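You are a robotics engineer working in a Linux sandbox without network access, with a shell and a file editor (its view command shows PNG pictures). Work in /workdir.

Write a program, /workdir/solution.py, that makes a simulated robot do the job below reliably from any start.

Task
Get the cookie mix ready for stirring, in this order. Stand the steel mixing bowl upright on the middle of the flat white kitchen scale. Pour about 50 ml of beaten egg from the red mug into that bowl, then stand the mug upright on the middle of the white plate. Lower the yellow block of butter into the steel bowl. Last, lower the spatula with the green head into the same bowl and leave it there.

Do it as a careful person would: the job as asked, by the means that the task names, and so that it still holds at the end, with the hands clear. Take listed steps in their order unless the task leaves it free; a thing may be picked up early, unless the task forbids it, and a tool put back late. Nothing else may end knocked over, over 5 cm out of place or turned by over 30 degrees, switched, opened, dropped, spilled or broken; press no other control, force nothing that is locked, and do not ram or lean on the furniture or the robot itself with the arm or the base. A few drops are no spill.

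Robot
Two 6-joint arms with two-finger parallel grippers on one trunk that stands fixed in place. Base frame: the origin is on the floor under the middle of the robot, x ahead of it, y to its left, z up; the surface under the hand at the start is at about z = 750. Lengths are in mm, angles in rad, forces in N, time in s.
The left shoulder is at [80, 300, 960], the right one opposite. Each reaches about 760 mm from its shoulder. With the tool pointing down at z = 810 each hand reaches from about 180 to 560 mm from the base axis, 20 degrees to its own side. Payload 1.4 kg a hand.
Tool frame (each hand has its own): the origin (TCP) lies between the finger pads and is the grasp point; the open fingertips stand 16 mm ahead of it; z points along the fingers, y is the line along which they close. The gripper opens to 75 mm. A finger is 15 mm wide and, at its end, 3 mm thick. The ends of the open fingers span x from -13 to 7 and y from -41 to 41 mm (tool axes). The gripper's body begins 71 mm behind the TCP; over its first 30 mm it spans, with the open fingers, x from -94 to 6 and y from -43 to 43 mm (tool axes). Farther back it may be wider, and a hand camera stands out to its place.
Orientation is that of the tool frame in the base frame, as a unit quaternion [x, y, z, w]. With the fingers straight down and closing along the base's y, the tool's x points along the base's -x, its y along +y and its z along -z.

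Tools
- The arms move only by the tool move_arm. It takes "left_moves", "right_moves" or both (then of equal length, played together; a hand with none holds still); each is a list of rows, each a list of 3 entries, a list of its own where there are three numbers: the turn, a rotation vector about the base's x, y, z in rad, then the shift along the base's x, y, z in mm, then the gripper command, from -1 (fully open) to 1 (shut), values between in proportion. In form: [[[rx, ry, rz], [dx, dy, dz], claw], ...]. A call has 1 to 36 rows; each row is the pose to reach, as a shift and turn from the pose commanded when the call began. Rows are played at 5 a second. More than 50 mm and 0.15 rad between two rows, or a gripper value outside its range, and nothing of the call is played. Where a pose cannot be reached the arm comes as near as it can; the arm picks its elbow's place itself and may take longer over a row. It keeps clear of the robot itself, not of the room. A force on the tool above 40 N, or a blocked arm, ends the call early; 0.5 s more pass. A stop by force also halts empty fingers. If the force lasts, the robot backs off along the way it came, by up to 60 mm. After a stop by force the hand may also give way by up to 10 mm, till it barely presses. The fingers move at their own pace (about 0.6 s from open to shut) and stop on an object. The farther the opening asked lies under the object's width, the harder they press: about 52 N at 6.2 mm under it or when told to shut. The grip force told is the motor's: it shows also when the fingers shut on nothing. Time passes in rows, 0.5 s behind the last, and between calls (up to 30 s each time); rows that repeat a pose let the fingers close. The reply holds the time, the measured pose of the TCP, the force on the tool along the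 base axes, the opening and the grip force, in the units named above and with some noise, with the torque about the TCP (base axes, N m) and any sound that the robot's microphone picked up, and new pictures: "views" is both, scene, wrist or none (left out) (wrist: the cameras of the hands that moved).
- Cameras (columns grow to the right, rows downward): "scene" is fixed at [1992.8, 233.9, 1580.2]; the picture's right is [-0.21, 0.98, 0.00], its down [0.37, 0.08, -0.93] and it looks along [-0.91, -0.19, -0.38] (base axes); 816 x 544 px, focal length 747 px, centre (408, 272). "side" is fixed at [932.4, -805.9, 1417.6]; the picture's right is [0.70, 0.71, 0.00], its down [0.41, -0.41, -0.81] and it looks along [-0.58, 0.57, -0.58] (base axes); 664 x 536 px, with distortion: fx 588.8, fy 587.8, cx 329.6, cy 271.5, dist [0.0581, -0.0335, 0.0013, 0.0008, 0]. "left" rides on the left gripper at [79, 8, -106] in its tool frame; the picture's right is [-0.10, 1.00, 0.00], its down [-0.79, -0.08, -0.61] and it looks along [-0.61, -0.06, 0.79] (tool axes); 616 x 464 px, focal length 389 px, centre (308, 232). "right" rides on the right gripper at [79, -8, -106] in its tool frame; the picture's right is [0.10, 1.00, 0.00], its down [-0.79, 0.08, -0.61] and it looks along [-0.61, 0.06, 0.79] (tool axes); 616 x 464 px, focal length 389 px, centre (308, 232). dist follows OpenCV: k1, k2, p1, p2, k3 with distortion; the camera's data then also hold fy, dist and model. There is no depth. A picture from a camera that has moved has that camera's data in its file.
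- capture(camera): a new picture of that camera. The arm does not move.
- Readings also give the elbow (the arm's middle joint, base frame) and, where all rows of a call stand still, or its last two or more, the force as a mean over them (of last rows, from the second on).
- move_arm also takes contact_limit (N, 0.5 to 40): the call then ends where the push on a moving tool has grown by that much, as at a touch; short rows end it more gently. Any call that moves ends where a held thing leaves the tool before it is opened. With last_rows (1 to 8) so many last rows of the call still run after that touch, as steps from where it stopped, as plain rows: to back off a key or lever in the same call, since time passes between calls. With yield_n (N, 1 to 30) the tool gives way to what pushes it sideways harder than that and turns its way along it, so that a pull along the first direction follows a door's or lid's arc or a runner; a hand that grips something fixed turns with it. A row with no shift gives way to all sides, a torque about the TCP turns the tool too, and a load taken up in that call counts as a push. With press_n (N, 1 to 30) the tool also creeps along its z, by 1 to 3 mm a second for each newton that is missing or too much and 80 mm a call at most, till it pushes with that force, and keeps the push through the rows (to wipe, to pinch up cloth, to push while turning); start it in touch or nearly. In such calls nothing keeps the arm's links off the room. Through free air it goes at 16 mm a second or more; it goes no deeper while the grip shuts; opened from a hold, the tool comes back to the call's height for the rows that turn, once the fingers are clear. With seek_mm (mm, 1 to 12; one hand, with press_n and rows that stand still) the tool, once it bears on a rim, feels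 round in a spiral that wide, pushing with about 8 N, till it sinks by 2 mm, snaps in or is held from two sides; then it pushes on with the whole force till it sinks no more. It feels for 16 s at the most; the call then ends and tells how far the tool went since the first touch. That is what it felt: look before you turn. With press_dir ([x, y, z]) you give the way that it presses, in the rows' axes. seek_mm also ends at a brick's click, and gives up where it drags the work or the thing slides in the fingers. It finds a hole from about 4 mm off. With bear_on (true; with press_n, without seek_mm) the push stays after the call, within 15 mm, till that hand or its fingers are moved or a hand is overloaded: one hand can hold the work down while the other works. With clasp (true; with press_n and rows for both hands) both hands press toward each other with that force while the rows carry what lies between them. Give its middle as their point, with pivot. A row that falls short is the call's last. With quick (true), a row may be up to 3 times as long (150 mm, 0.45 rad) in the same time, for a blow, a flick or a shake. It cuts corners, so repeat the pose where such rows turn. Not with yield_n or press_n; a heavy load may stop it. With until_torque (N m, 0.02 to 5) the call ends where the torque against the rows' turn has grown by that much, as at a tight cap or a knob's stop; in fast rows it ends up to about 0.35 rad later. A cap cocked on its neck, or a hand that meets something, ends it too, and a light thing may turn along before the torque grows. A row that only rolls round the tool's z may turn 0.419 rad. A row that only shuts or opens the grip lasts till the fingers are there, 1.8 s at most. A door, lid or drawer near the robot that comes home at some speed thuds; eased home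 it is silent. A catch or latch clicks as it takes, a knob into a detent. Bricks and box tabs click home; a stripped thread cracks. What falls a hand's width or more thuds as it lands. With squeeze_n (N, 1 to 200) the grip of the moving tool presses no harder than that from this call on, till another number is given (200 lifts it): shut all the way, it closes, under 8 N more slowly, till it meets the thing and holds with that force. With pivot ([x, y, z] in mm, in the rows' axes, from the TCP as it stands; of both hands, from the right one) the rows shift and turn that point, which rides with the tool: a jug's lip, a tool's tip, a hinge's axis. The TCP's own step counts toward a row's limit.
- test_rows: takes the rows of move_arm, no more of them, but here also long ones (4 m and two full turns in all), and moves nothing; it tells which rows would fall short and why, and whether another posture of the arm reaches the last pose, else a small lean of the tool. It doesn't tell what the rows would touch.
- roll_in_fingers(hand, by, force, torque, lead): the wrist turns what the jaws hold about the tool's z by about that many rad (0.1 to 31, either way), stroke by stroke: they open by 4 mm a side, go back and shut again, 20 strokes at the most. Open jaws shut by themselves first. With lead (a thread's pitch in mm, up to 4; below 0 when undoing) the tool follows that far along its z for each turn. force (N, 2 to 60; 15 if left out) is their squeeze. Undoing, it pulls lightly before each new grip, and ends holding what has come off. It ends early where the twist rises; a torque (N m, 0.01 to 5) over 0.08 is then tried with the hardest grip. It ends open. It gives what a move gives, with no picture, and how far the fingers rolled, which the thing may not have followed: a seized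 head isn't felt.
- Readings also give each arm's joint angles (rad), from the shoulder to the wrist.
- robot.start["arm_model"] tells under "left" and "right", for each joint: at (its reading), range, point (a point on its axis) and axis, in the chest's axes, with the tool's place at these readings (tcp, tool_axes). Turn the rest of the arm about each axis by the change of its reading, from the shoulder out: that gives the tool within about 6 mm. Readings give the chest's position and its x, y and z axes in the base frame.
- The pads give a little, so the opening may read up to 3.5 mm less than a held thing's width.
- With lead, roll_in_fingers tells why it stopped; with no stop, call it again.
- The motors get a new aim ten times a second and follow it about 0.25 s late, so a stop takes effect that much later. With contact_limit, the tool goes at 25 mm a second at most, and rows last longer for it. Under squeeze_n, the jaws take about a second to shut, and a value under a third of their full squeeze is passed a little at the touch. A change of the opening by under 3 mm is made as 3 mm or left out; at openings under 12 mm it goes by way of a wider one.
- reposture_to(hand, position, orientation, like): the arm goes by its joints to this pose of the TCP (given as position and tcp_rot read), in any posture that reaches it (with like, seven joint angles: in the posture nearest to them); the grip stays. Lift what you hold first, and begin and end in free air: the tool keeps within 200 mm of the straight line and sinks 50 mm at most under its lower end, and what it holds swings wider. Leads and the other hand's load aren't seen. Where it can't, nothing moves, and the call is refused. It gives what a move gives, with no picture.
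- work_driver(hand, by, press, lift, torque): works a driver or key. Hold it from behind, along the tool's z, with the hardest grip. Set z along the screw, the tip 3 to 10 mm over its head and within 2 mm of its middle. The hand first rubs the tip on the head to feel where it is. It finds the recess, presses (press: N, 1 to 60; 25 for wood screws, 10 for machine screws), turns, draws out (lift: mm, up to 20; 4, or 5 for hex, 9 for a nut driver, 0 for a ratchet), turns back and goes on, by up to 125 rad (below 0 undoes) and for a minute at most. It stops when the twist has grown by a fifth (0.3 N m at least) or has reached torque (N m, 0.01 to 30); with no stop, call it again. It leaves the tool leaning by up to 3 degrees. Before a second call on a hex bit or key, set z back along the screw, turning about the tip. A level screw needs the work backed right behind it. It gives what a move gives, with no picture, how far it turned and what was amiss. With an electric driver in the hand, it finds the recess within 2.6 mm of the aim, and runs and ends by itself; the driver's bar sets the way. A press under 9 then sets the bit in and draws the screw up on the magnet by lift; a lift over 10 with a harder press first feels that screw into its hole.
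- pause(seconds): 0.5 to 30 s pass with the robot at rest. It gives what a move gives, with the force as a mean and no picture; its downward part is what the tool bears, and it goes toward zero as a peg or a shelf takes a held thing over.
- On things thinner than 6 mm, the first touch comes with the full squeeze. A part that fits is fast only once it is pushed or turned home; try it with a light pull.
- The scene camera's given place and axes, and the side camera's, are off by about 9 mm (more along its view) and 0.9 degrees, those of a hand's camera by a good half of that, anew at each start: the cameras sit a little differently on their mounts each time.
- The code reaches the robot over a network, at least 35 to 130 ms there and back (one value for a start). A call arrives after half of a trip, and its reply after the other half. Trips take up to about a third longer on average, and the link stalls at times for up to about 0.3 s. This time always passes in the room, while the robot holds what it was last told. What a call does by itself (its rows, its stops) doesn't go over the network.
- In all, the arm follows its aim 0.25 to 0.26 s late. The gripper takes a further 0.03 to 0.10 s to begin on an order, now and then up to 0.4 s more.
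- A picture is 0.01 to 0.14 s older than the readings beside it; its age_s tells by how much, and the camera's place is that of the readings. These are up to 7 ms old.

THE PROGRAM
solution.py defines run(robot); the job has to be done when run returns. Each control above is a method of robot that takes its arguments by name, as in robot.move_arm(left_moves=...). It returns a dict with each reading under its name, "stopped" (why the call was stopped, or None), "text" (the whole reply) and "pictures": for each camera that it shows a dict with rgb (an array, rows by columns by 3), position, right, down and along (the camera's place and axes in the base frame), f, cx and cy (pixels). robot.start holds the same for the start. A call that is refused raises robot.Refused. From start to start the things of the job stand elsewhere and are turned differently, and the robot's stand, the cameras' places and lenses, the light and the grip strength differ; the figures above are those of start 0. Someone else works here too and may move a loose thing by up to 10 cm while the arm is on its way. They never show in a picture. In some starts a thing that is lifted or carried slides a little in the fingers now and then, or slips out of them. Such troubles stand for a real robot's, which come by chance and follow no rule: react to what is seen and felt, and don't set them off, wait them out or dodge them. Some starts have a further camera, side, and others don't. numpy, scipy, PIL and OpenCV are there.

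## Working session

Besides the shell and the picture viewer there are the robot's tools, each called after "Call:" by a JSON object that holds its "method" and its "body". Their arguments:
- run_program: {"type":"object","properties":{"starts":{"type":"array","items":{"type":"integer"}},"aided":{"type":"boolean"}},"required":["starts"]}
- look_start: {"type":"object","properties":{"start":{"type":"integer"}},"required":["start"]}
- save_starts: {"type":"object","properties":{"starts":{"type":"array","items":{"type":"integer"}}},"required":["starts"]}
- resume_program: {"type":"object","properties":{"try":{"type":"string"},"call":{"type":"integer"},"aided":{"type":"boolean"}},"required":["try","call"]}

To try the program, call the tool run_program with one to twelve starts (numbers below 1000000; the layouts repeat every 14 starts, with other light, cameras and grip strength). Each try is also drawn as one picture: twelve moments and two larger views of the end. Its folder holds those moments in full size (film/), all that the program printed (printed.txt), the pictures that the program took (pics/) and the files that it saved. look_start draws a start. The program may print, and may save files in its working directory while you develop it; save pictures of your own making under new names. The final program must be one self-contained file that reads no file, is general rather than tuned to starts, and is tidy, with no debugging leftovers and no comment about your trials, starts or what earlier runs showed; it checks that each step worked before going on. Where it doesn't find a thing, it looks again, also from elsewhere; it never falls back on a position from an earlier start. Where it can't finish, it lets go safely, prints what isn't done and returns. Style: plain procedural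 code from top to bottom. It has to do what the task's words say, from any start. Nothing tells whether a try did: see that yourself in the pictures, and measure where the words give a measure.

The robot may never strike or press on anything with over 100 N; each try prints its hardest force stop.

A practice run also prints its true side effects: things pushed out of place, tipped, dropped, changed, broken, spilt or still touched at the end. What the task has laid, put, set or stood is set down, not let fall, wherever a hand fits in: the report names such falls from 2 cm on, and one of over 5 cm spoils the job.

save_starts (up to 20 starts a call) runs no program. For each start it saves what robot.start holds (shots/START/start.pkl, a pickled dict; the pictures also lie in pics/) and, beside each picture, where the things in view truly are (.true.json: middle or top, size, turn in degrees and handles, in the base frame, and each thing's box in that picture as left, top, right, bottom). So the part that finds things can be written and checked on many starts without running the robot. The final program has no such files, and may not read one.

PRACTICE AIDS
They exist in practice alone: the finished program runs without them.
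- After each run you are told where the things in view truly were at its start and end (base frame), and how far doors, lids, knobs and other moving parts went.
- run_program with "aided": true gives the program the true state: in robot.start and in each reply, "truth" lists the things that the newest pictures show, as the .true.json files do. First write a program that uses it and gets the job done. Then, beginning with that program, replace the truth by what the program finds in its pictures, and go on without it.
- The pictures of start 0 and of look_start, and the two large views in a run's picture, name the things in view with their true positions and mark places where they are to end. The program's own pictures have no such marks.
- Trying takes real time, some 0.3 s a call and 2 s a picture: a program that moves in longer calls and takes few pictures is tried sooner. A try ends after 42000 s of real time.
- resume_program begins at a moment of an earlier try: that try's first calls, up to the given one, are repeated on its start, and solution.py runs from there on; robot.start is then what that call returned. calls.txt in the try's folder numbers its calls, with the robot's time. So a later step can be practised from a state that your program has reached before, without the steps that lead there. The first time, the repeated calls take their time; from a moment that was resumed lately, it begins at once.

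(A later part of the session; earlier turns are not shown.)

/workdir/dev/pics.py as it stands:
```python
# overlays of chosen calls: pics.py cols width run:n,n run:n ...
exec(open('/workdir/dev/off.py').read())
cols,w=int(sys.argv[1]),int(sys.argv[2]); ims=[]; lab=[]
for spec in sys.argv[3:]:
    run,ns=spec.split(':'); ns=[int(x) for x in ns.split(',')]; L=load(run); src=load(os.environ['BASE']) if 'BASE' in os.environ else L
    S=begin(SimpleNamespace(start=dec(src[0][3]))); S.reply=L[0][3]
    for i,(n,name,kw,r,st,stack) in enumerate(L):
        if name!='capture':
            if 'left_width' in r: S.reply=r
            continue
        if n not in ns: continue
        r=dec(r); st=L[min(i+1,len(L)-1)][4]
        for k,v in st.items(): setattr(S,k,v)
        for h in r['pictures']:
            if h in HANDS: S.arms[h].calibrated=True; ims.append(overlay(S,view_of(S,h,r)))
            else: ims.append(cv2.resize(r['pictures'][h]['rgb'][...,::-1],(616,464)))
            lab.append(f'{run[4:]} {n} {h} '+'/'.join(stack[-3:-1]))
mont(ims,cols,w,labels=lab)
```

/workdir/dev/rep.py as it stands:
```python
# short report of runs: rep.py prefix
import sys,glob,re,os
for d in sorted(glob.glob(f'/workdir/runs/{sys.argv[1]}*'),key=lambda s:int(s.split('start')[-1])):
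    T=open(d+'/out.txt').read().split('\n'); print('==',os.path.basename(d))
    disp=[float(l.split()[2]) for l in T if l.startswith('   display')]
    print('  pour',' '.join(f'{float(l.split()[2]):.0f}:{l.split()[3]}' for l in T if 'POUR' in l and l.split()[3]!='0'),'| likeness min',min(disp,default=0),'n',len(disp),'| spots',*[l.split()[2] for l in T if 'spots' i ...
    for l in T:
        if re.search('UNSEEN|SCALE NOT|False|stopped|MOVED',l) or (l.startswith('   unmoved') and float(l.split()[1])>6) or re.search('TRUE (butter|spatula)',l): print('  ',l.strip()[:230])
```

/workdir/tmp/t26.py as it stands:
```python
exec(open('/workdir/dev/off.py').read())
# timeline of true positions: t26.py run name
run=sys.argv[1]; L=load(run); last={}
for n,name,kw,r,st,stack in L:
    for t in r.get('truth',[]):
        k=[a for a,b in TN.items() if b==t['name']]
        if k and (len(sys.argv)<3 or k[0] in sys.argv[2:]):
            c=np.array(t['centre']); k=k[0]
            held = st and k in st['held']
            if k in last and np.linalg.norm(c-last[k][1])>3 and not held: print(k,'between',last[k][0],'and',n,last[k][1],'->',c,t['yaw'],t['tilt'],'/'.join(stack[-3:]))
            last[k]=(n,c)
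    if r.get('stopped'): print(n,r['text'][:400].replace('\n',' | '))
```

Call:
{"method": "run_program", "body": {"starts": [2,15,25,23,18,20], "aided": true}}

```text
start 2: the program ran to its end; ended at 296 s after 227 calls; force stops 0; side effects: none; picture: runs/015_start2/film.png
truly, at the start (base frame, mm): steel mixing bowl middle [570.0, 150.0, 801.0], turned -90.0 degrees; kitchen scale pan top [398.0, 0.0, 768.0], turned -90.0 degrees; mug middle [358.0, -193.0, 797.0], turned 29.0 degrees; side plate middle [320.0, -472.0, 761.0], turned 112.0 degrees; butter middle [262.0, 153.0, 768.0], turned 130.0 degrees; silicone spatula middle [307.0, 408.0, 756.0], turned 39.0 degrees; lid middle [570.0, 370.0, 853.0], turned -80.0 degrees; choc spread jar middle [570.0, 370.0, 805.0], turned -80.0 degrees; kitchen scale tare button middle [294.0, -55.0, 769.0], slid to -0.0 (shut 0.0, open 2.0); kitchen scale middle [380.0, 0.0, 759.0], turned -90.0 degrees; checked tea towel middle [679.0, -207.0, 752.0], its own corners [[620.0, -395.0, 751.0], [619.0, -394.0, 753.0], [874.0, -235.0, 753.0], [875.0, -236.0, 751.0]], 51% lying open; teaspoon middle [350.0, 650.0, 757.0], turned -90.0 degrees; wooden spoon middle [680.0, -475.0, 758.0], turned 2.0 degrees; salt drum lid middle [814.0, 255.0, 928.0], turned -65.0 degrees; salt drum middle [814.0, 255.0, 840.0], turned -65.0 degrees
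truly, at the end (base frame, mm): steel mixing bowl middle [395.0, -5.0, 819.0], turned -108.0 degrees; kitchen scale pan top [398.0, 0.0, 768.0], turned -90.0 degrees; mug middle [335.0, -484.0, 802.0], turned -44.0 degrees; side plate middle [320.0, -472.0, 761.0], turned 113.0 degrees; butter middle [428.0, 25.0, 817.0], turned 140.0 degrees; silicone spatula middle [329.0, 17.0, 858.0], turned -50.0 degrees; lid middle [570.0, 370.0, 853.0], turned -80.0 degrees; teaspoon middle [350.0, 650.0, 757.0], turned -90.0 degrees; choc spread jar middle [570.0, 370.0, 805.0], turned -80.0 degrees; kitchen scale tare button middle [294.0, -55.0, 769.0], slid to -0.0 (shut 0.0, open 2.0)
truly, parts that move: kitchen scale tare button slides from 0 (shut) to 2 (open) mm: -0 at the start, -0 to -0 on the way, -0 at the end; dial turns from 0 (shut) to 355 (open) degrees: 0 at the start, 0 to 0 on the way, 0 at the end
poured 52 tare 933 tilt 74
All steps are done, with 51 g of egg in the bowl.
t 295.6

start 15: the program ran to its end; ended at 346 s after 259 calls; force stops 0; side effects: none; picture: runs/015_start15/film.png
truly, at the start (base frame, mm): steel mixing bowl middle [620.0, 200.0, 801.0], turned -90.0 degrees; kitchen scale pan top [448.0, 50.0, 768.0], turned -90.0 degrees; mug middle [331.0, -185.0, 797.0], turned -160.0 degrees; side plate middle [383.0, -399.0, 761.0], turned -124.0 degrees; butter middle [313.0, 194.0, 768.0], turned 4.0 degrees; silicone spatula middle [404.0, 422.0, 756.0], turned 8.0 degrees; lid middle [620.0, 420.0, 853.0], turned -80.0 degrees; choc spread jar middle [620.0, 420.0, 805.0], turned -80.0 degrees; kitchen scale middle [430.0, 50.0, 759.0], turned -90.0 degrees; kitchen scale tare button middle [344.0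, -5.0, 769.0], slid to -0.0 (shut 0.0, open 2.0); checked tea towel middle [729.0, -157.0, 752.0], its own corners [[670.0, -345.0, 751.0], [669.0, -344.0, 753.0], [924.0, -185.0, 753.0], [925.0, -186.0, 751.0]], 51% lying open; wooden spoon middle [730.0, -425.0, 758.0], turned 2.0 degrees; teaspoon middle [400.0, 700.0, 757.0], turned -90.0 degrees
truly, at the end (base frame, mm): steel mixing bowl middle [445.0, 45.0, 819.0], turned -106.0 degrees; kitchen scale pan top [448.0, 50.0, 768.0], turned -90.0 degrees; mug middle [368.0, -393.0, 802.0], turned 151.0 degrees; side plate middle [383.0, -399.0, 761.0], turned -124.0 degrees; butter middle [415.0, 25.0, 818.0], turned -42.0 degrees; silicone spatula middle [423.0, 117.0, 858.0], turned -39.0 degrees; lid middle [620.0, 420.0, 853.0], turned -80.0 degrees; choc spread jar middle [620.0, 420.0, 805.0], turned -80.0 degrees; teaspoon middle [400.0, 700.0, 757.0], turned -90.0 degrees; kitchen scale middle [430.0, 50.0, 759.0], turned -90.0 degrees
truly, parts that move: kitchen scale tare button slides from 0 (shut) to 2 (open) mm: -0 at the start, -0 to -0 on the way, -0 at the end
poured 50 tare 933 tilt 74
All steps are done, with 49 g of egg in the bowl.
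t 346.1

start 25: the program ran to its end; ended at 381 s after 277 calls; force stops 0; side effects: none; picture: runs/015_start25/film.png
truly, at the start (base frame, mm): steel mixing bowl middle [520.0, 150.0, 801.0], turned -90.0 degrees; kitchen scale pan top [348.0, 0.0, 768.0], turned -90.0 degrees; mug middle [314.0, -207.0, 797.0], turned -69.0 degrees; side plate middle [291.0, -425.0, 761.0], turned -73.0 degrees; butter middle [314.0, 177.0, 768.0], turned 150.0 degrees; silicone spatula middle [288.0, 361.0, 756.0], turned 156.0 degrees; lid middle [520.0, 370.0, 853.0], turned -80.0 degrees; choc spread jar middle [520.0, 370.0, 805.0], turned -80.0 degrees; checked tea towel middle [629.0, -207.0, 752.0], its own corners [[570.0, -395.0, 751.0], [569.0, -394.0, 753.0], [824.0, -235.0, 753.0], [825.0, -236.0, 751.0]], 51% lying open; kitchen scale tare button middle [244.0, -55.0, 769.0], slid to -0.0 (shut 0.0, open 2.0); kitchen scale middle [330.0, 0.0, 759.0], turned -90.0 degrees; wooden spoon middle [630.0, -475.0, 758.0], turned 2.0 degrees; teaspoon middle [300.0, 650.0, 757.0], turned -90.0 degrees; salt drum lid middle [764.0, 255.0, 928.0], turned -65.0 degrees; salt drum middle [764.0, 255.0, 840.0], turned -65.0 degrees; tablespoon middle [760.0, -406.0, 754.0], turned -174.0 degrees
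truly, at the end (base frame, mm): steel mixing bowl middle [347.0, -5.0, 819.0], turned -111.0 degrees; kitchen scale pan top [348.0, 0.0, 768.0], turned -90.0 degrees; mug middle [305.0, -442.0, 802.0], turned -61.0 degrees; side plate middle [291.0, -425.0, 761.0], turned -73.0 degrees; butter middle [381.0, 24.0, 818.0], turned 139.0 degrees; silicone spatula middle [377.0, -66.0, 853.0], turned 139.0 degrees; lid middle [520.0, 370.0, 853.0], turned -80.0 degrees; choc spread jar middle [520.0, 370.0, 805.0], turned -80.0 degrees; teaspoon middle [300.0, 650.0, 757.0], turned -90.0 degrees; wooden spoon middle [630.0, -475.0, 758.0], turned 2.0 degrees; dial middle [500.0, 745.0, 798.0], turned to 0.0 degrees (shut 0.0, open 355.0); kitchen scale tare button middle [244.0, -55.0, 769.0], slid to -0.0 (shut 0.0, open 2.0); kitchen timer middle [500.0, 745.0, 767.0], turned -75.0 degrees
truly, parts that move: kitchen scale tare button slides from 0 (shut) to 2 (open) mm: -0 at the start, -0 to -0 on the way, -0 at the end; dial turns from 0 (shut) to 355 (open) degrees: 0 at the start, 0 to 0 on the way, 0 at the end
poured 52 tare 933 tilt 71
All steps are done, with 51 g of egg in the bowl.
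t 381.0

start 23: the program ran to its end; ended at 367 s after 256 calls; force stops 0; side effects: none; picture: runs/015_start23/film.png
truly, at the start (base frame, mm): steel mixing bowl middle [520.0, 200.0, 801.0], turned -90.0 degrees; kitchen scale pan top [348.0, 50.0, 768.0], turned -90.0 degrees; mug middle [299.0, -165.0, 797.0], turned -106.0 degrees; side plate middle [302.0, -405.0, 761.0], turned 118.0 degrees; butter middle [308.0, 226.0, 768.0], turned 13.0 degrees; silicone spatula middle [349.0, 452.0, 756.0], turned 52.0 degrees; lid middle [520.0, 420.0, 853.0], turned -80.0 degrees; choc spread jar middle [520.0, 420.0, 805.0], turned -80.0 degrees; kitchen scale middle [330.0, 50.0, 759.0], turned -90.0 degrees; checked tea towel middle [629.0, -157.0, 752.0], its own corners [[570.0, -345.0, 751.0], [569.0, -344.0, 753.0], [824.0, -185.0, 753.0], [825.0, -186.0, 751.0]], 51% lying open; wooden spoon middle [630.0, -425.0, 758.0], turned 2.0 degrees; kitchen scale tare button middle [244.0, -5.0, 769.0], slid to -0.0 (shut 0.0, open 2.0); salt drum lid middle [764.0, 305.0, 928.0], turned -65.0 degrees; salt drum middle [764.0, 305.0, 840.0], turned -65.0 degrees; teaspoon middle [300.0, 700.0, 757.0], turned -90.0 degrees; tablespoon middle [760.0, -356.0, 754.0], turned -174.0 degrees
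truly, at the end (base frame, mm): steel mixing bowl middle [346.0, 45.0, 819.0], turned -113.0 degrees; kitchen scale pan top [348.0, 50.0, 768.0], turned -90.0 degrees; mug middle [288.0, -396.0, 802.0], turned 159.0 degrees; side plate middle [302.0, -405.0, 761.0], turned 118.0 degrees; butter middle [373.0, 74.0, 819.0], turned -40.0 degrees; silicone spatula middle [280.0, 68.0, 857.0], turned -50.0 degrees; lid middle [520.0, 420.0, 853.0], turned -80.0 degrees; choc spread jar middle [520.0, 420.0, 805.0], turned -80.0 degrees; teaspoon middle [300.0, 700.0, 757.0], turned -90.0 degrees; wooden spoon middle [630.0, -425.0, 758.0], turned 2.0 degrees; kitchen scale middle [330.0, 50.0, 759.0], turned -90.0 degrees
truly, parts that move: kitchen scale tare button slides from 0 (shut) to 2 (open) mm: -0 at the start, -0 to -0 on the way, -0 at the end; dial turns from 0 (shut) to 355 (open) degrees: 0 at the start, 0 to 0 on the way, 0 at the end
poured 50 tare 933 tilt 74
All steps are done, with 49 g of egg in the bowl.
t 367.2

start 18: the program ran to its end; ended at 304 s after 228 calls; force stops 0; side effects: none; picture: runs/015_start18/film.png
truly, at the start (base frame, mm): steel mixing bowl middle [570.0, 250.0, 801.0], turned -90.0 degrees; kitchen scale pan top [398.0, 100.0, 768.0], turned -90.0 degrees; mug middle [293.0, -89.0, 797.0], turned 49.0 degrees; side plate middle [387.0, -330.0, 761.0], turned -90.0 degrees; butter middle [320.0, 273.0, 768.0], turned -148.0 degrees; silicone spatula middle [380.0, 400.0, 756.0], turned 0.0 degrees; kitchen scale middle [380.0, 100.0, 759.0], turned -90.0 degrees; lid middle [570.0, 470.0, 853.0], turned -80.0 degrees; choc spread jar middle [570.0, 470.0, 805.0], turned -80.0 degrees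; kitchen scale tare button middle [294.0, 45.0, 769.0], slid to -0.0 (shut 0.0, open 2.0); wooden spoon middle [680.0, -375.0, 758.0], turned 2.0 degrees; checked tea towel middle [679.0, -107.0, 752.0], its own corners [[620.0, -295.0, 751.0], [619.0, -294.0, 753.0], [874.0, -135.0, 753.0], [875.0, -136.0, 751.0]], 51% lying open; baking tray middle [700.0, -565.0, 759.0], turned 0.0 degrees; salt drum lid middle [814.0, 355.0, 928.0], turned -65.0 degrees; teaspoon middle [350.0, 750.0, 757.0], turned -90.0 degrees
truly, at the end (base frame, mm): steel mixing bowl middle [396.0, 95.0, 819.0], turned -108.0 degrees; kitchen scale pan top [398.0, 100.0, 768.0], turned -90.0 degrees; mug middle [406.0, -333.0, 802.0], turned -13.0 degrees; side plate middle [387.0, -330.0, 761.0], turned -90.0 degrees; butter middle [362.0, 76.0, 819.0], turned 137.0 degrees; silicone spatula middle [377.0, 160.0, 852.0], turned -38.0 degrees; lid middle [570.0, 470.0, 853.0], turned -80.0 degrees; choc spread jar middle [570.0, 470.0, 805.0], turned -80.0 degrees; teaspoon middle [350.0, 750.0, 757.0], turned -90.0 degrees; kitchen scale middle [380.0, 100.0, 759.0], turned -90.0 degrees; kitchen scale tare button middle [294.0, 45.0, 769.0], slid to -0.0 (shut 0.0, open 2.0); wooden spoon middle [680.0, -375.0, 758.0], turned 2.0 degrees
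truly, parts that move: kitchen scale tare button slides from 0 (shut) to 2 (open) mm: -0 at the start, -0 to -0 on the way, -0 at the end
poured 49 tare 933 tilt 74
All steps are done, with 48 g of egg in the bowl.
t 303.7

start 20: the program ran to its end; ended at 368 s after 279 calls; force stops 0; side effects: none; picture: runs/015_start20/film.png
truly, at the start (base frame, mm): steel mixing bowl middle [570.0, 150.0, 801.0], turned -90.0 degrees; kitchen scale pan top [398.0, 0.0, 768.0], turned -90.0 degrees; mug middle [377.0, -185.0, 797.0], turned -150.0 degrees; side plate middle [323.0, -427.0, 761.0], turned -21.0 degrees; butter middle [391.0, 177.0, 768.0], turned -98.0 degrees; silicone spatula middle [380.0, 300.0, 756.0], turned 0.0 degrees; lid middle [570.0, 370.0, 853.0], turned -80.0 degrees; choc spread jar middle [570.0, 370.0, 805.0], turned -80.0 degrees; kitchen scale tare button middle [294.0, -55.0, 769.0], slid to -0.0 (shut 0.0, open 2.0); kitchen scale middle [380.0, 0.0, 759.0], turned -90.0 degrees; checked tea towel middle [679.0, -207.0, 752.0], its own corners [[620.0, -395.0, 751.0], [619.0, -394.0, 753.0], [874.0, -235.0, 753.0], [875.0, -236.0, 751.0]], 51% lying open; teaspoon middle [350.0, 650.0, 757.0], turned -90.0 degrees; wooden spoon middle [680.0, -475.0, 758.0], turned 2.0 degrees; salt drum lid middle [814.0, 255.0, 928.0], turned -65.0 degrees; salt drum middle [814.0, 255.0, 840.0], turned -65.0 degrees
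truly, at the end (base frame, mm): steel mixing bowl middle [396.0, -4.0, 819.0], turned -109.0 degrees; kitchen scale pan top [398.0, 0.0, 768.0], turned -90.0 degrees; mug middle [310.0, -417.0, 802.0], turned 146.0 degrees; side plate middle [323.0, -427.0, 761.0], turned -21.0 degrees; butter middle [433.0, 16.0, 818.0], turned -46.0 degrees; silicone spatula middle [328.0, 23.0, 858.0], turned -52.0 degrees; lid middle [570.0, 370.0, 853.0], turned -80.0 degrees; teaspoon middle [350.0, 650.0, 757.0], turned -90.0 degrees; choc spread jar middle [570.0, 370.0, 805.0], turned -80.0 degrees; kitchen scale tare button middle [294.0, -55.0, 769.0], slid to -0.0 (shut 0.0, open 2.0)
truly, parts that move: kitchen scale tare button slides from 0 (shut) to 2 (open) mm: -0 at the start, -0 to -0 on the way, -0 at the end; dial turns from 0 (shut) to 355 (open) degrees: 0 at the start, 0 to 0 on the way, 0 at the end
poured 52 tare 933 tilt 74
All steps are done, with 51 g of egg in the bowl.
t 368.1
```

```bash
cd /workdir; python3 dev/rep.py 015; for r in runs/015*; do echo $r $(grep -h 'mount' $r/out.txt | sed 's/\[.*\]//' | tr '\n' ' '); grep -h 'NOT SEEN' $r/out.txt; python3 tmp/t26.py $(basename $r) | cut -c1-170; done
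```

```text
== 015_start2
  pour 65:3 70:24 74:51 | likeness min 0.4 n 39 | spots l 5121.0 l 3231.0 | handle 0.0 2.8 4.0 3.5 0.0 6.7 5.4
   TRUE butter [421.0, 21.0, 822.0] yaw 139.0 tilt 17 [792.0, 852.0]
   TRUE spatula [329.0, 17.0, 859.0] yaw -50.0 tilt 21 [805.0, 912.0]
== 015_start15
  pour 65:1 70:21 75:49 | likeness min 0.4 n 39 | spots l 6156.0 l 2844.0 | handle 3.7 0.0 1.6 2.4 3.8 1.7 2.5
   unmoved 63.2
   TRUE butter [417.0, 26.0, 820.0] yaw -42.0 tilt 15 [789.0, 851.0]
   TRUE spatula [422.0, 117.0, 858.0] yaw -39.0 tilt 32 [784.0, 932.0]
== 015_start18
  pour 65:1 69:20 74:48 | likeness min 0.9 n 34 | spots l 6129.0 l 3528.0 | handle 4.1 8.5 8.0 3.7 3.7 0.0 5.4 4.5
   TRUE butter [366.0, 77.0, 823.0] yaw 139.0 tilt 16 [789.0, 856.0]
   UNSEEN spatula
   UNSEEN spatula
   UNSEEN spatula
   TRUE spatula [378.0, 160.0, 852.0] yaw -38.0 tilt 27 [784.0, 921.0]
== 015_start20
  pour 65:2 70:25 74:51 | likeness min 0.9 n 36 | spots l 4941.0 l 3537.0 | handle 0.0 0.0 0.0 0.0 1.9 2.2 1.7 7.4 2.8 4.8 0.0 5.3 2.8 4.8 1.7 3.3
   TRUE butter [433.0, 12.0, 821.0] yaw -44.0 tilt 19 [788.0, 855.0]
   UNSEEN spatula
   UNSEEN spatula
   TRUE spatula [328.0, 23.0, 858.0] yaw -51.0 tilt 23 [801.0, 916.0]
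== 015_start23
  pour 69:20 74:49 | likeness min 0.9 n 31 | spots l 5229.0 l 3537.0 | handle 2.6 0.0 0.0 3.1 0.9 1.7 0.0 1.7
   TRUE butter [367.0, 71.0, 823.0] yaw -40.0 tilt 12 [796.0, 849.0]
   UNSEEN spatula
   TRUE spatula [280.0, 68.0, 857.0] yaw -50.0 tilt 22 [801.0, 913.0]
== 015_start25
  pour 66:15 71:41 73:51 | likeness min 0.9 n 36 | spots l 5085.0 l 5031.0 | handle 9.1 0.0 4.9 1.2 0.0 5.7 5.5
   TRUE butter [374.0, 22.0, 821.0] yaw 138.0 tilt 16 [791.0, 851.0]
   TRUE spatula [377.0, -66.0, 853.0] yaw 139.0 tilt 28 [786.0, 921.0]
runs/015_start15 mount right 2.0 mount left 2.1
butter between 23 and 24 [313. 194. 768.] -> [369. 219. 768.] 5.0 0 take/move/play
bowl between 55 and 56 [620. 200. 801.] -> [624. 203. 801.] -85.0 1 put/take/set_claw
mug between 94 and 95 [ 331. -185.  797.] -> [ 334. -184.  799.] -164.0 2 put/take/set_claw
butter between 224 and 225 [426.  25. 825.] -> [418.  26. 821.] -41.0 14 set_down/release/set_claw
spatula between 247 and 248 [422. 115. 863.] -> [422. 118. 859.] -39.0 32 set_down/release/set_claw
runs/015_start18 mount right 5.3 mount left 2.0
bowl between 28 and 29 [570. 250. 801.] -> [573. 252. 802.] -85.0 1 put/take/set_claw
butter between 183 and 184 [372.  78. 826.] -> [368.  77. 824.] 139.0 16 set_down/release/set_claw
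spatula between 216 and 217 [377. 162. 863.] -> [378. 160. 853.] -39.0 27 set_down/release/set_claw
runs/015_start2 mount right 2.0 mount left 7.1
bowl between 28 and 29 [570. 150. 801.] -> [573. 153. 801.] -85.0 1 put/take/set_claw
mug between 63 and 64 [ 358. -193.  797.] -> [ 361. -193.  798.] 25.0 2 put/take/set_claw
butter between 192 and 193 [412.  17. 827.] -> [417.  19. 823.] 139.0 10 set_down/release/set_claw
butter between 209 and 210 [421.  21. 822.] -> [424.  22. 821.] 140.0 19 lower_in/travel/play
runs/015_start20 mount right 4.1 mount left 0.7
bowl between 36 and 37 [570. 150. 801.] -> [575. 153. 801.] -85.0 0 put/take/set_claw
mug between 88 and 89 [ 377. -185.  797.] -> [ 379. -179.  799.] -156.0 2 put/take/set_claw
mug between 193 and 194 [ 293. -413.  815.] -> [ 277. -429.  802.] -175.0 0 set_down/release/set_claw
mug between 208 and 209 [ 277. -429.  802.] -> [ 283. -426.  803.] 176.0 1 put/take/set_claw
butter between 241 and 242 [425.   8. 821.] -> [429.  10. 822.] -42.0 14 set_down/release/set_claw
butter between 242 and 243 [429.  10. 822.] -> [433.  12. 821.] -44.0 19 withdraw/move/play
spatula between 267 and 268 [330.  21. 861.] -> [328.  23. 858.] -51.0 23 set_down/release/set_claw
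runs/015_start23 mount right 2.8 mount left 1.6
bowl between 59 and 60 [520. 200. 801.] -> [523. 203. 802.] -86.0 1 put/take/set_claw
mug between 99 and 100 [ 299. -165.  797.] -> [ 297. -159.  798.] -114.0 1 put/take/set_claw
butter between 214 and 215 [361.  68. 826.] -> [366.  70. 824.] -40.0 9 set_down/release/set_claw
spatula between 244 and 245 [282.  65. 861.] -> [280.  68. 857.] -50.0 22 set_down/release/set_claw
runs/015_start25 mount right 0.6 mount left 1.0
bowl between 76 and 77 [520. 150. 801.] -> [524. 153. 801.] -85.0 0 put/take/set_claw
mug between 114 and 115 [ 314. -207.  797.] -> [ 314. -211.  798.] -74.0 2 put/take/set_claw
butter between 242 and 243 [365.  19. 824.] -> [371.  21. 822.] 138.0 11 set_down/release/set_claw
spatula between 265 and 266 [373. -62. 860.] -> [377. -66. 853.] 139.0 28 set_down/release/set_claw
```

View /workdir/runs/015_start25/film.png

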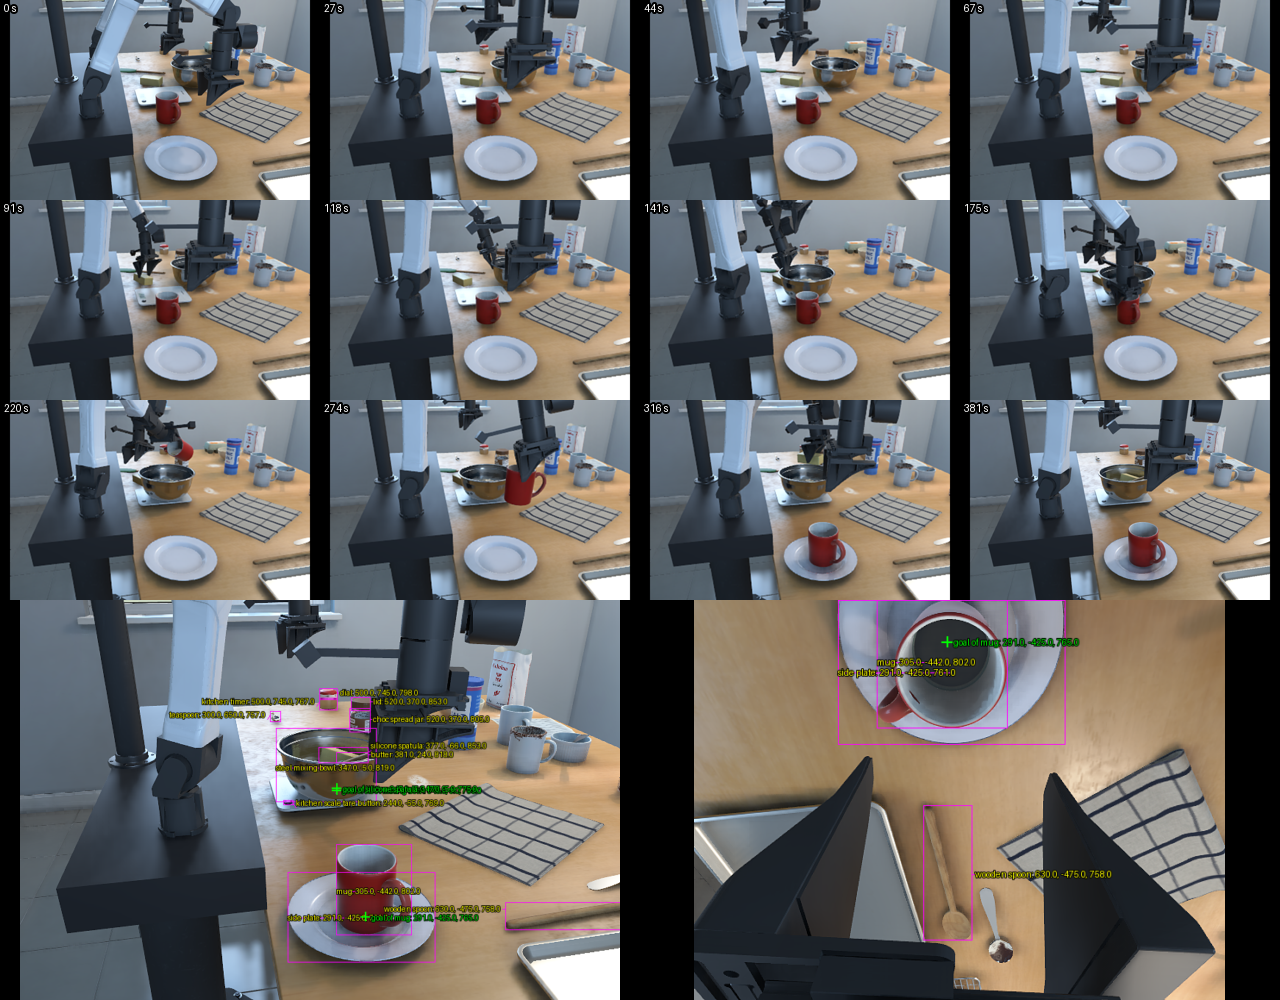

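```bash
cd /workdir; sed -n '/#178 /,/#200 /p' runs/015_start20/out.txt | cut -c1-200; echo; grep -n 'POUR\|mug held' runs/015_start20/out.txt | tail -5; echo; sed -n '/CHECKPOINT survey/,/#72 /p' runs/015_start25/out.txt | cut -c1-150
```

```text
106:   POUR 58.0 57.1 0
109:   POUR 62.0 60.9 0
117:   POUR 66.0 65.1 2
126:   POUR 70.0 69.5 25
135:   POUR 73.6 74.5 51

CHECKPOINT survey 49
  #50 look_closely/look/travel l 11 t 73.8 [317.6, 174.1, 931.8] F [0.8, 0.4, -0.9] w 75.0 0.0 
  #52 put/take/travel l 10 t 77.0 [293.7, 206.7, 875.9] F [1.2, -1.0, 1.4] w 75.0 0.1 
   unmoved 0.6
  #54 put/take/move l 7 t 79.2 [303.2, 187.7, 820.9] F [0.4, -0.3, 1.6] w 72.0 0.0 
   unmoved 1.7
  #56 put/take/move l 9 t 82.0 [307.2, 174.7, 778.7] F [-2.4, 1.3, 1.6] w 72.0 0.1 
  #57 take/settle/move l 2 t 83.0 [311.6, 172.8, 780.1] F [-2.7, 1.1, 1.9] w 72.0 0.0 
  #58 put/take/set_claw l 2 t 84.8 [313.5, 171.9, 781.0] F [-0.9, 0.6, 1.9] w 55.2 8.7 
  #59 shift_butter/lift/move l 6 t 87.0 [310.8, 173.3, 807.6] F [-0.6, 0.5, -4.4] w 51.0 8.4 
  #60 shift_butter/set_down/move l 15 t 91.1 [277.0, 195.5, 795.9] F [3.3, -1.0, -1.0] w 51.0 8.1 
  #61 set_down/settle/move l 2 t 92.0 [275.7, 196.4, 795.6] F [3.1, -2.2, 1.9] w 51.0 8.4 
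  #62 set_down/settle/move l 2 t 93.0 [274.4, 195.9, 794.8] F [1.6, 0.5, 4.5] w 51.0 8.8 
  #63 set_down/settle/move l 2 t 93.9 [273.8, 196.2, 793.9] F [0.1, -0.6, 5.4] w 51.0 8.6 
  #64 shift_butter/set_down/move l 7 t 95.9 [269.7, 196.4, 777.9] F [1.4, -0.9, 8.2] w 55.0 8.8 
  #65 set_down/release/unload l 5 t 97.5 [270.5, 195.5, 779.0] F [-2.8, -0.1, 0.9] w 54.7 7.8 
  #66 set_down/release/set_claw l 2 t 98.6 [270.5, 195.4, 779.0] F [-3.6, 0.4, 0.2] w 67.8 0.1 
  #67 release/withdraw/move l 7 t 100.6 [270.3, 226.8, 843.7] F [-1.1, -0.8, -1.5] w 67.8 0.0 
  #68 make_room/put/travel l 16 t 104.4 [310.5, 419.1, 993.0] F [-2.6, -2.4, -1.7] w 74.8 0.0 
  #69 look_closely/look/travel l 11 t 107.3 [426.5, 186.4, 1021.3] F [-3.1, 1.9, -1.4] w 74.8 0.0 
  #71 put/take/travel l 16 t 111.3 [394.3, 188.5, 922.1] F [1.8, -0.3, 1.6] w 74.8 0.0 
   unmoved 0.4
  #73 put/take/move l 6 t 113.2 [406.3, 187.5, 883.1] F [-0.4, 0.1, 1.4] w 41.9 0.2 
   unmoved 0.3
  #75 put/take/move l 9 t 116.0 [415.7, 184.1, 837.2] F [-1.7, 1.2, 1.1] w 41.9 0.1 
  #76 take/settle/move l 2 t 117.0 [418.1, 183.2, 838.6] F [-2.6, 1.3, 0.4] w 41.9 0.0 
  #77 put/take/set_claw l 2 t 118.3 [422.0, 177.0, 841.0] F [-1.8, -0.2, -0.2] w 9.7 58.7 
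  #78 carry_bowl/lift/move l 11 t 121.2 [419.2, 176.0, 865.3] F [-0.4, -0.5, -15.6] w 9.7 58.8 
  #80 carry_bowl/hover/move l 6 t 123.1 [429.5, 175.9, 881.2] F [5.4, -1.0, -10.1] w 9.7 59.0 
  #82 carry_bowl/hover/move l 6 t 124.9 [422.6, 176.0, 875.2] F [4.9, 0.2, -8.9] w 9.7 59.0 
   TRUE bowl [521.0, 160.0, 827.0] yaw -83.0 tilt 3 [770.0, 884.0]
  #85 carry_bowl/watch/travel r 13 t 128.3 [247.2, -113.5, 1063.3] F [0.5, -0.2, -2.4] w 75.0 0.1 
  #87 deliver_bowl/carry_bowl/move l 17 t 132.4 [271.3, 74.5, 878.1] F [4.4, -1.5, -8.9] w 9.8 58.9 
  #89 carry_bowl/hover/move l 7 t 134.4 [259.1, 55.3, 880.2] F [2.5, -0.8, -10.1] w 9.8 58.6 
  #91 carry_bowl/hover/move l 3 t 135.7 [261.7, 54.2, 882.0] F [-0.3, -1.1, -10.6] w 9.8 59.1 
   TRUE bowl [343.0, -4.0, 836.0] yaw -111.0 tilt 0 [785.0, 888.0]
  #94 carry_bowl/set_down/move l 2 t 136.9 [266.8, 52.5, 884.4] F [0.5, -0.1, -8.4] w 9.8 59.2 
  #95 set_down/settle/move l 2 t 137.8 [267.3, 52.2, 884.1] F [-0.4, -0.3, -6.2] w 9.8 58.9 
  #96 set_down/settle/move l 2 t 138.8 [264.9, 53.3, 879.9] F [0.1, -0.8, -7.0] w 9.8 59.4 
  #97 carry_bowl/set_down/move l 7 t 140.8 [264.6, 54.1, 862.4] F [0.1, 0.3, -5.7] w 9.8 58.6 
  #98 set_down/release/unload l 9 t 143.1 [262.7, 55.2, 860.9] F [-1.2, 0.8, 0.3] w 9.7 58.9 
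  #99 set_down/release/set_claw l 2 t 144.3 [263.4, 54.8, 861.2] F [-1.6, 1.0, 1.1] w 41.7 0.1 
  #100 release/withdraw/move l 7 t 146.2 [243.2, 75.1, 927.1] F [-0.3, -0.9, -1.9] w 41.7 0.0 
  #101 deliver_bowl/carry_bowl/travel r 13 t 149.4 [302.0, -422.5, 993.0] F [-0.4, 0.6, 0.3] w 75.0 0.0 
  #102 look_closely/look/travel l 16 t 153.3 [278.9, 74.2, 1045.0] F [-0.9, 0.7, -0.2] w 74.8 0.1 
  #104 _run_code/put/travel l 13 t 156.7 [312.1, 418.9, 994.3] F [0.8, -0.5, 0.6] w 74.8 0.1 
   TRUE bowl [347.0, -5.0, 819.0] yaw -111.0 tilt 0 [768.0, 869.0]
CHECKPOINT bowl 105
  #106 look_closely/look/travel r 7 t 158.7 [260.0, -409.6, 968.3] F [2.3, -2.2, 1.3] w 75.0 0.0 
  #108 look_closely/look/travel r 11 t 161.6 [319.3, -183.9, 952.2] F [-3.7, -2.2, -1.2] w 75.0 0.0 
   handle 4.9 0 317.2
  #110 put/take/travel r 16 t 165.6 [268.0, -198.1, 920.2] F [1.7, 0.0, 0.0] w 75.0 0.0 
   handle 1.2 4 286.9
   unmoved 0.4
  #112 put/take/move r 6 t 167.4 [268.8, -198.9, 877.9] F [0.7, -0.2, 1.5] w 32.3 0.0 
   handle 0.0 0 247.5
   unmoved 0.6
  #114 put/take/move r 9 t 170.3 [269.0, -198.9, 833.7] F [-0.4, 1.0, 2.1] w 32.3 0.0 
  #115 put/take/set_claw r 2 t 171.4 [271.4, -197.9, 833.6] F [-0.8, 0.2, 1.4] w 7.8 59.0 
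  #116 carry_mug/face_display/travel l 12 t 175.3 [216.1, 169.4, 883.6] F [0.2, 0.9, 1.7] w 74.8 0.0 
   display 933 0.9 2.5 3.5
   display 933 0.9 2.5 3.0
   display 933 1.0 2.5 3.0
   display 933 0.9 2.5 3.0
  #125 carry_mug/lift/move r 6 t 183.0 [263.9, -200.3, 856.7] F [-0.4, -0.2, -6.3] w 7.8 58.9 
  #127 carry_mug/pour/travel r 18 t 187.4 [296.0, -172.2, 989.0] F [-5.3, -2.5, -7.2] w 7.7 58.6 
  #128 carry_mug/pour/travel r 17 t 191.4 [378.4, -93.6, 985.2] F [-3.7, -3.9, -5.4] w 7.7 59.3 
  #129 carry_mug/pour/travel r 19 t 195.7 [426.7, 66.6, 1003.1] F [-2.3, -2.4, -3.4] w 7.1 58.7 
   mug held True
  #132 pour/settle/move r 2 t 196.9 [422.5, 74.1, 987.6] F [2.7, 3.8, -3.7] w 7.1 58.9 
  #133 pour/settle/move r 2 t 197.9 [423.6, 71.8, 998.7] F [2.6, 2.3, -2.8] w 6.7 59.4 
  #134 pour/tip_mug/move r 4 t 199.3 [423.2, 70.0, 999.7] F [5.2, 4.8, -2.8] w 6.7 59.4 
   display 933 1.0 3.0 1.5
   POUR 34.0 34.0 0
  #137 pour/tip_mug/move r 4 t 202.1 [421.0, 68.6, 1000.2] F [4.5, 5.1, -2.0] w 6.7 58.6 
   display 933 1.0 3.0 1.5
   POUR 38.0 37.9 0
  #140 pour/tip_mug/move r 4 t 204.9 [419.8, 66.6, 1000.6] F [6.7, 5.7, -1.5] w 6.2 58.8 
   display 933 1.0 3.0 1.5
   POUR 42.0 42.0 0
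  #143 pour/tip_mug/move r 4 t 207.8 [418.2, 64.1, 1000.3] F [4.8, 4.4, -3.1] w 6.2 58.9 
   display 933 1.0 3.0 1.5
   POUR 46.0 45.8 0
  #146 pour/tip_mug/move r 4 t 210.6 [416.1, 62.4, 999.8] F [2.2, 3.2, -2.6] w 6.2 59.3 
   display 933 1.0 3.0 2.0
   POUR 50.0 49.6 0
  #149 pour/tip_mug/move r 4 t 213.4 [414.0, 59.7, 998.0] F [3.6, 3.7, -3.7] w 6.2 59.2 
   display 933 0.9 3.0 1.5
   POUR 54.0 53.5 0
  #152 pour/tip_mug/move r 4 t 216.2 [411.9, 56.9, 996.2] F [6.7, 6.5, -3.8] w 6.2 58.4 
   display 933 0.9 3.0 2.0
   POUR 58.0 57.5 0
  #155 pour/tip_mug/move r 4 t 219.1 [409.4, 54.0, 994.0] F [4.0, 3.2, -5.4] w 6.2 59.7 
   display 933 1.0 3.0 2.0
   POUR 62.0 61.9 0
  #158 pour/tip_mug/move r 4 t 221.9 [407.1, 51.5, 994.2] F [3.6, 2.9, -3.7] w 6.2 58.6 
   display 954 0.9 3.0 1.5
   display 955 0.9 3.0 1.5
   display 932 0.9 3.0 1.5
   display 948 1.0 3.0 1.5
   display 948 1.0 3.0 1.5
   display 948 1.0 3.0 1.5
   display 948 1.0 3.0 1.5
   POUR 66.0 66.0 15
  #173 pour/tip_mug/move r 4 t 233.6 [404.5, 48.6, 998.1] F [1.9, 0.7, -1.4] w 6.0 59.1 
   display 989 1.0 3.0 1.5
   display 993 1.0 3.0 1.5
   display 977 1.0 3.0 1.5
   display 974 1.0 3.0 1.5
   display 974 1.0 3.0 1.5
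   display 974 1.0 3.0 1.5
   display 974 1.0 3.0 1.5
   POUR 70.0 70.7 41
  #188 pour/tip_mug/move r 1 t 244.8 [402.9, 47.9, 1001.5] F [1.5, 1.2, -0.3] w 6.0 58.8 
   display 983 1.0 3.0 1.5
   display 982 1.0 3.0 1.5
   display 984 1.0 3.0 1.5
   display 984 1.0 3.0 1.5
   display 984 1.0 3.0 1.5
   display 984 1.0 3.0 1.5
   POUR 71.4 73.2 51
  #201 pour/tip_mug/move r 17 t 257.6 [423.6, 70.5, 1009.4] F [-9.1, -7.9, -8.0] w 6.0 59.3 
   display 985 0.9 3.0 1.5
   display 985 0.9 3.0 1.5
   display 985 0.9 3.0 1.5
   display 985 0.9 3.0 1.5
  #210 put/carry_mug/travel l 12 t 266.7 [308.9, 417.0, 990.5] F [-4.3, -2.0, -1.3] w 74.8 0.0 
  #211 put/carry_mug/travel r 16 t 270.5 [464.6, -195.7, 985.6] F [4.9, 1.1, -1.5] w 5.7 58.7 
  #212 put/carry_mug/travel r 16 t 274.2 [356.2, -384.3, 979.7] F [5.3, 0.1, -0.5] w 5.7 58.8 
  #213 put/carry_mug/travel r 18 t 278.4 [261.4, -439.4, 881.5] F [0.9, 1.2, -1.9] w 5.7 59.0 
  #215 carry_mug/hover/move r 8 t 280.8 [262.2, -439.0, 878.6] F [2.2, -2.6, -2.5] w 5.7 59.4 
  #217 carry_mug/hover/move r 3 t 282.1 [262.2, -439.8, 883.9] F [1.7, -2.0, -3.4] w 5.7 58.5 
   unmoved 0.6
  #219 carry_mug/set_down/move r 6 t 284.1 [260.9, -438.7, 854.6] F [-1.0, -0.8, -2.6] w 5.7 59.4 
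  #220 set_down/settle/move r 2 t 285.0 [260.3, -437.8, 851.1] F [0.1, -0.3, -0.6] w 5.7 59.1 
  #221 carry_mug/set_down/move r 7 t 287.0 [262.7, -439.2, 841.2] F [-2.9, 0.1, 7.5] w 5.7 59.1 
  #222 set_down/release/unload r 2 t 287.9 [262.2, -439.4, 841.5] F [-0.9, -0.2, 2.7] w 5.7 59.0 
  #223 set_down/release/set_claw r 2 t 289.9 [262.2, -440.0, 841.4] F [0.1, -0.3, 0.4] w 31.6 0.1 
  #224 release/withdraw/move r 7 t 291.9 [252.7, -419.1, 907.2] F [-0.9, -0.6, -1.4] w 31.6 0.1 
  #225 look_closely/look/travel r 8 t 294.1 [307.3, -442.9, 960.8] F [-3.1, 3.0, -1.1] w 74.6 0.1 
   handle 5.7 0 318.9
  #227 _run_code/put/travel r 11 t 297.0 [301.5, -422.5, 987.9] F [3.3, -2.5, 1.9] w 74.6 0.2 
   TRUE mug [305.0, -442.0, 802.0] yaw -61.0 tilt 0 [755.0, 850.0]
CHECKPOINT mug 228
  #229 look_closely/look/travel l 10 t 299.8 [276.7, 195.3, 933.4] F [1.7, 0.6, 1.3] w 74.8 0.2 
  #231 put/take/travel l 11 t 303.0 [261.0, 209.9, 873.8] F [-0.3, 0.1, 0.7] w 74.8 0.1 
   unmoved 1.5
  #233 put/take/move l 8 t 305.3 [267.2, 200.8, 813.2] F [1.4, 1.5, 1.7] w 71.7 0.0 
   unmoved 1.1
  #235 put/take/move l 9 t 308.1 [268.8, 191.5, 772.5] F [1.4, 0.7, 1.6] w 71.7 0.0 
  #236 put/take/set_claw l 2 t 310.2 [268.7, 191.6, 772.4] F [0.2, 1.0, 2.2] w 51.9 4.3 
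  #237 lower_in/lift/move l 6 t 312.0 [264.0, 194.1, 797.2] F [0.4, 0.5, -4.7] w 51.9 4.4 
  #238 <lambda>/lower_in/travel l 19 t 316.4 [364.8, 9.9, 925.0] F [-0.4, 1.0, -0.5] w 51.9 4.3 
   bowl [-0.2 -0.2  0. ] place [13.4 25.3 37. ] 140.0 0.0
  #240 lower_in/set_down/move l 11 t 319.3 [360.8, 10.4, 841.6] F [0.3, 0.7, 0.2] w 51.9 4.3 
  #241 lower_in/set_down/move l 6 t 321.1 [360.8, 9.6, 830.7] F [-2.5, 4.3, 0.9] w 51.9 4.7 
  #242 set_down/release/unload l 2 t 322.0 [360.5, 10.0, 830.5] F [0.6, -0.8, 1.0] w 51.9 4.6 
  #243 set_down/release/set_claw l 2 t 323.2 [360.4, 10.1, 830.5] F [0.8, -1.4, 1.3] w 67.9 0.2 
  #244 release/withdraw/move l 7 t 325.1 [347.4, 23.1, 894.1] F [0.0, -0.8, -2.8] w 67.9 0.0 
  #245 lies_in_bowl/spots_in_bowl/travel l 8 t 327.4 [287.8, 58.9, 1039.3] F [0.3, -0.2, -2.5] w 74.9 0.1 
   spots yellow 5085.0
  #247 _run_code/put/travel l 14 t 330.9 [307.1, 419.2, 994.3] F [3.3, 1.5, 1.9] w 74.9 0.0 
   TRUE butter [374.0, 22.0, 821.0] yaw 138.0 tilt 16 [791.0, 851.0]
CHECKPOINT butter 248
  #249 look_closely/look/travel l 8 t 333.2 [216.2, 404.2, 915.1] F [1.1, 0.6, 1.3] w 74.9 0.0 
  #251 put/take/travel l 13 t 336.6 [285.7, 363.9, 869.2] F [-0.7, 0.3, 2.0] w 74.9 0.1 
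   unmoved 0.7
  #253 put/take/move l 9 t 339.1 [285.6, 364.3, 791.9] F [0.1, 0.3, 1.9] w 65.0 0.2 
   unmoved 0.8
  #255 put/take/move l 7 t 341.3 [286.2, 364.1, 767.5] F [-0.2, 0.2, 2.5] w 65.0 0.0 
  #256 put/take/set_claw l 2 t 342.6 [285.9, 364.0, 767.2] F [-1.0, 1.0, 1.6] w 15.3 58.9 
  #257 lower_in/lift/move l 6 t 344.4 [280.3, 362.8, 792.0] F [0.2, 0.7, -2.9] w 15.3 59.2 
  #258 <lambda>/lower_in/travel l 14 t 348.2 [390.5, 234.1, 966.9] F [-5.9, 1.7, -2.8] w 15.3 59.0 
  #259 <lambda>/lower_in/travel l 16 t 351.9 [371.1, -62.0, 934.4] F [4.4, -2.7, 1.0] w 15.3 58.4 
   bowl [ 0.  -0.4  0. ] place [-29.8  -8.9  46.1] 140.0 25.8
  #261 lower_in/set_down/move l 10 t 354.6 [360.5, -63.7, 886.0] F [2.3, -3.0, 2.5] w 15.3 59.0 
  #262 set_down/settle/move l 2 t 355.6 [361.4, -63.8, 885.6] F [2.7, -3.8, 1.8] w 15.3 59.1 
  #263 set_down/settle/move l 2 t 356.5 [362.0, -64.0, 884.2] F [1.8, -1.1, 3.1] w 15.3 59.0 
  #264 lower_in/set_down/move l 6 t 358.3 [365.1, -66.8, 878.2] F [-0.2, 0.8, 4.8] w 15.3 58.5 
  #265 set_down/release/unload l 2 t 359.2 [362.2, -66.5, 878.0] F [-1.7, 2.4, 0.3] w 15.3 58.9 
  #266 set_down/release/set_claw l 2 t 360.4 [362.3, -66.5, 878.1] F [-2.1, 3.4, 0.8] w 36.3 0.0 
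  #267 release/withdraw/move l 7 t 362.4 [339.2, -45.5, 936.8] F [2.6, -1.8, -0.9] w 36.3 0.2 
  #268 lies_in_bowl/spots_in_bowl/travel l 8 t 364.6 [285.9, 60.4, 1038.3] F [-0.7, -0.8, -2.1] w 75.0 0.0 
   spots green 5031.0
  #270 _run_code/put/travel l 14 t 368.1 [309.3, 421.9, 993.7] F [2.6, 0.5, 2.3] w 75.0 0.1 
   TRUE spatula [377.0, -66.0, 853.0] yaw 139.0 tilt 28 [786.0, 921.0]
CHECKPOINT spatula 271
  #272 look_closely/look/travel l 14 t 371.7 [281.4, 65.7, 1038.4] F [-0.7, 0.4, -0.8] w 75.0 0.1 
  #274 _run_code/put/travel l 14 t 375.3 [310.4, 418.4, 995.9] F [0.6, -0.7, 1.2] w 75.0 0.1 
  #275 look_closely/look/travel r 11 t 378.1 [305.0, -441.2, 958.9] F [-1.8, 1.9, -0.9] w 74.6 0.0 
   handle 5.5 0 317.5
  #277 _run_code/put/travel r 11 t 381.0 [304.3, -421.7, 988.9] F [1.8, -1.8, 1.2] w 74.6 0.1 
```

```bash
cd /workdir && awk '{n=$1; sub("#","",n)} /^  #/{on=(n+0>=180 && n+0<=200)} on' runs/015_start20/out.txt | grep -v display | cut -c1-140; echo; for r in runs/015* runs/013*; do echo $(basename $r) survey $(grep 'CHECKPOINT survey' $r/out.txt | cut -d' ' -f3) butterF $(grep 'take/set_claw l' $r/out.txt | awk '$(NF-1)>45{print $(NF-1)"/"$NF}'); done; python3 dev/pics.py 4 440 015_start20:93,98,184,186,188,190,197
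```

```text
  #182 put/carry_mug/travel l 13 t 217.8 [306.8, 419.1, 991.2] F [-3.0, -1.8, -1.2] w 75.0 0.1 
  #183 put/carry_mug/travel r 21 t 222.7 [459.1, -320.2, 972.6] F [1.5, 0.8, -4.0] w 5.3 58.2 
  #184 put/carry_mug/travel r 22 t 227.6 [305.5, -443.3, 884.7] F [-1.0, 0.3, -1.7] w 5.3 57.4 
  #186 carry_mug/hover/move r 3 t 228.9 [303.2, -443.1, 881.8] F [0.5, 0.5, -3.1] w 5.3 57.8 
   unmoved 0.5
  #188 carry_mug/set_down/move r 6 t 230.8 [302.2, -445.8, 851.8] F [-1.6, 1.9, 0.8] w 5.3 57.6 
  #189 set_down/settle/move r 2 t 231.7 [302.7, -445.7, 851.7] F [-1.7, -0.1, 3.2] w 5.3 58.0 
  #190 set_down/settle/move r 2 t 232.7 [302.8, -445.5, 851.8] F [0.0, -1.2, 5.4] w 5.3 58.5 
  #191 set_down/settle/move r 2 t 233.6 [302.8, -445.8, 851.8] F [0.5, -0.9, 6.8] w 5.3 57.3 
  #192 carry_mug/set_down/move r 7 t 235.6 [302.3, -446.8, 849.8] F [-0.7, -1.9, 20.7] w 5.5 58.2 
  #193 set_down/release/unload r 6 t 237.3 [301.5, -448.3, 850.4] F [-1.9, 2.5, 3.3] w 5.5 58.1 
  #194 set_down/release/set_claw r 2 t 238.4 [299.9, -447.0, 849.5] F [0.1, 0.3, 3.1] w 32.3 0.2 
  #195 release/withdraw/move r 7 t 240.4 [298.0, -446.0, 915.7] F [-0.7, 0.2, -1.3] w 32.3 0.1 
  #196 look_closely/look/travel r 6 t 242.2 [322.3, -426.6, 962.5] F [-3.9, 2.1, -1.2] w 75.0 0.0 
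  #198 look_closely/look/travel r 6 t 244.3 [282.7, -404.1, 1002.9] F [3.4, -0.9, 1.9] w 75.0 0.0 
   handle 0.0 128 350.6
  #200 look_closely/look/travel r 9 t 246.9 [288.7, -403.0, 987.1] F [-1.8, 2.5, -2.4] w 75.0 0.0 
   handle 5.3 184 340.3

015_start15 survey 19 butterF 52.4/4.8 52.2/5.7
015_start18 survey 19 butterF 52.6/4.2
015_start2 survey 19 butterF 52.3/6.0
015_start20 survey 24 butterF 51.5/11.0
015_start23 survey 34 butterF 55.9/6.9 51.2/9.6
015_start25 survey 49 butterF 55.2/8.7 51.9/4.3
013_start0 survey 19 butterF 52.2/5.3
013_start1 survey 19 butterF 52.4/5.5
013_start11 survey 49 butterF 53.5/5.2
013_start2 survey 19 butterF
013_start5 survey 19 butterF 52.1/5.7
013_start8 survey 19 butterF 48.6/15.2
```

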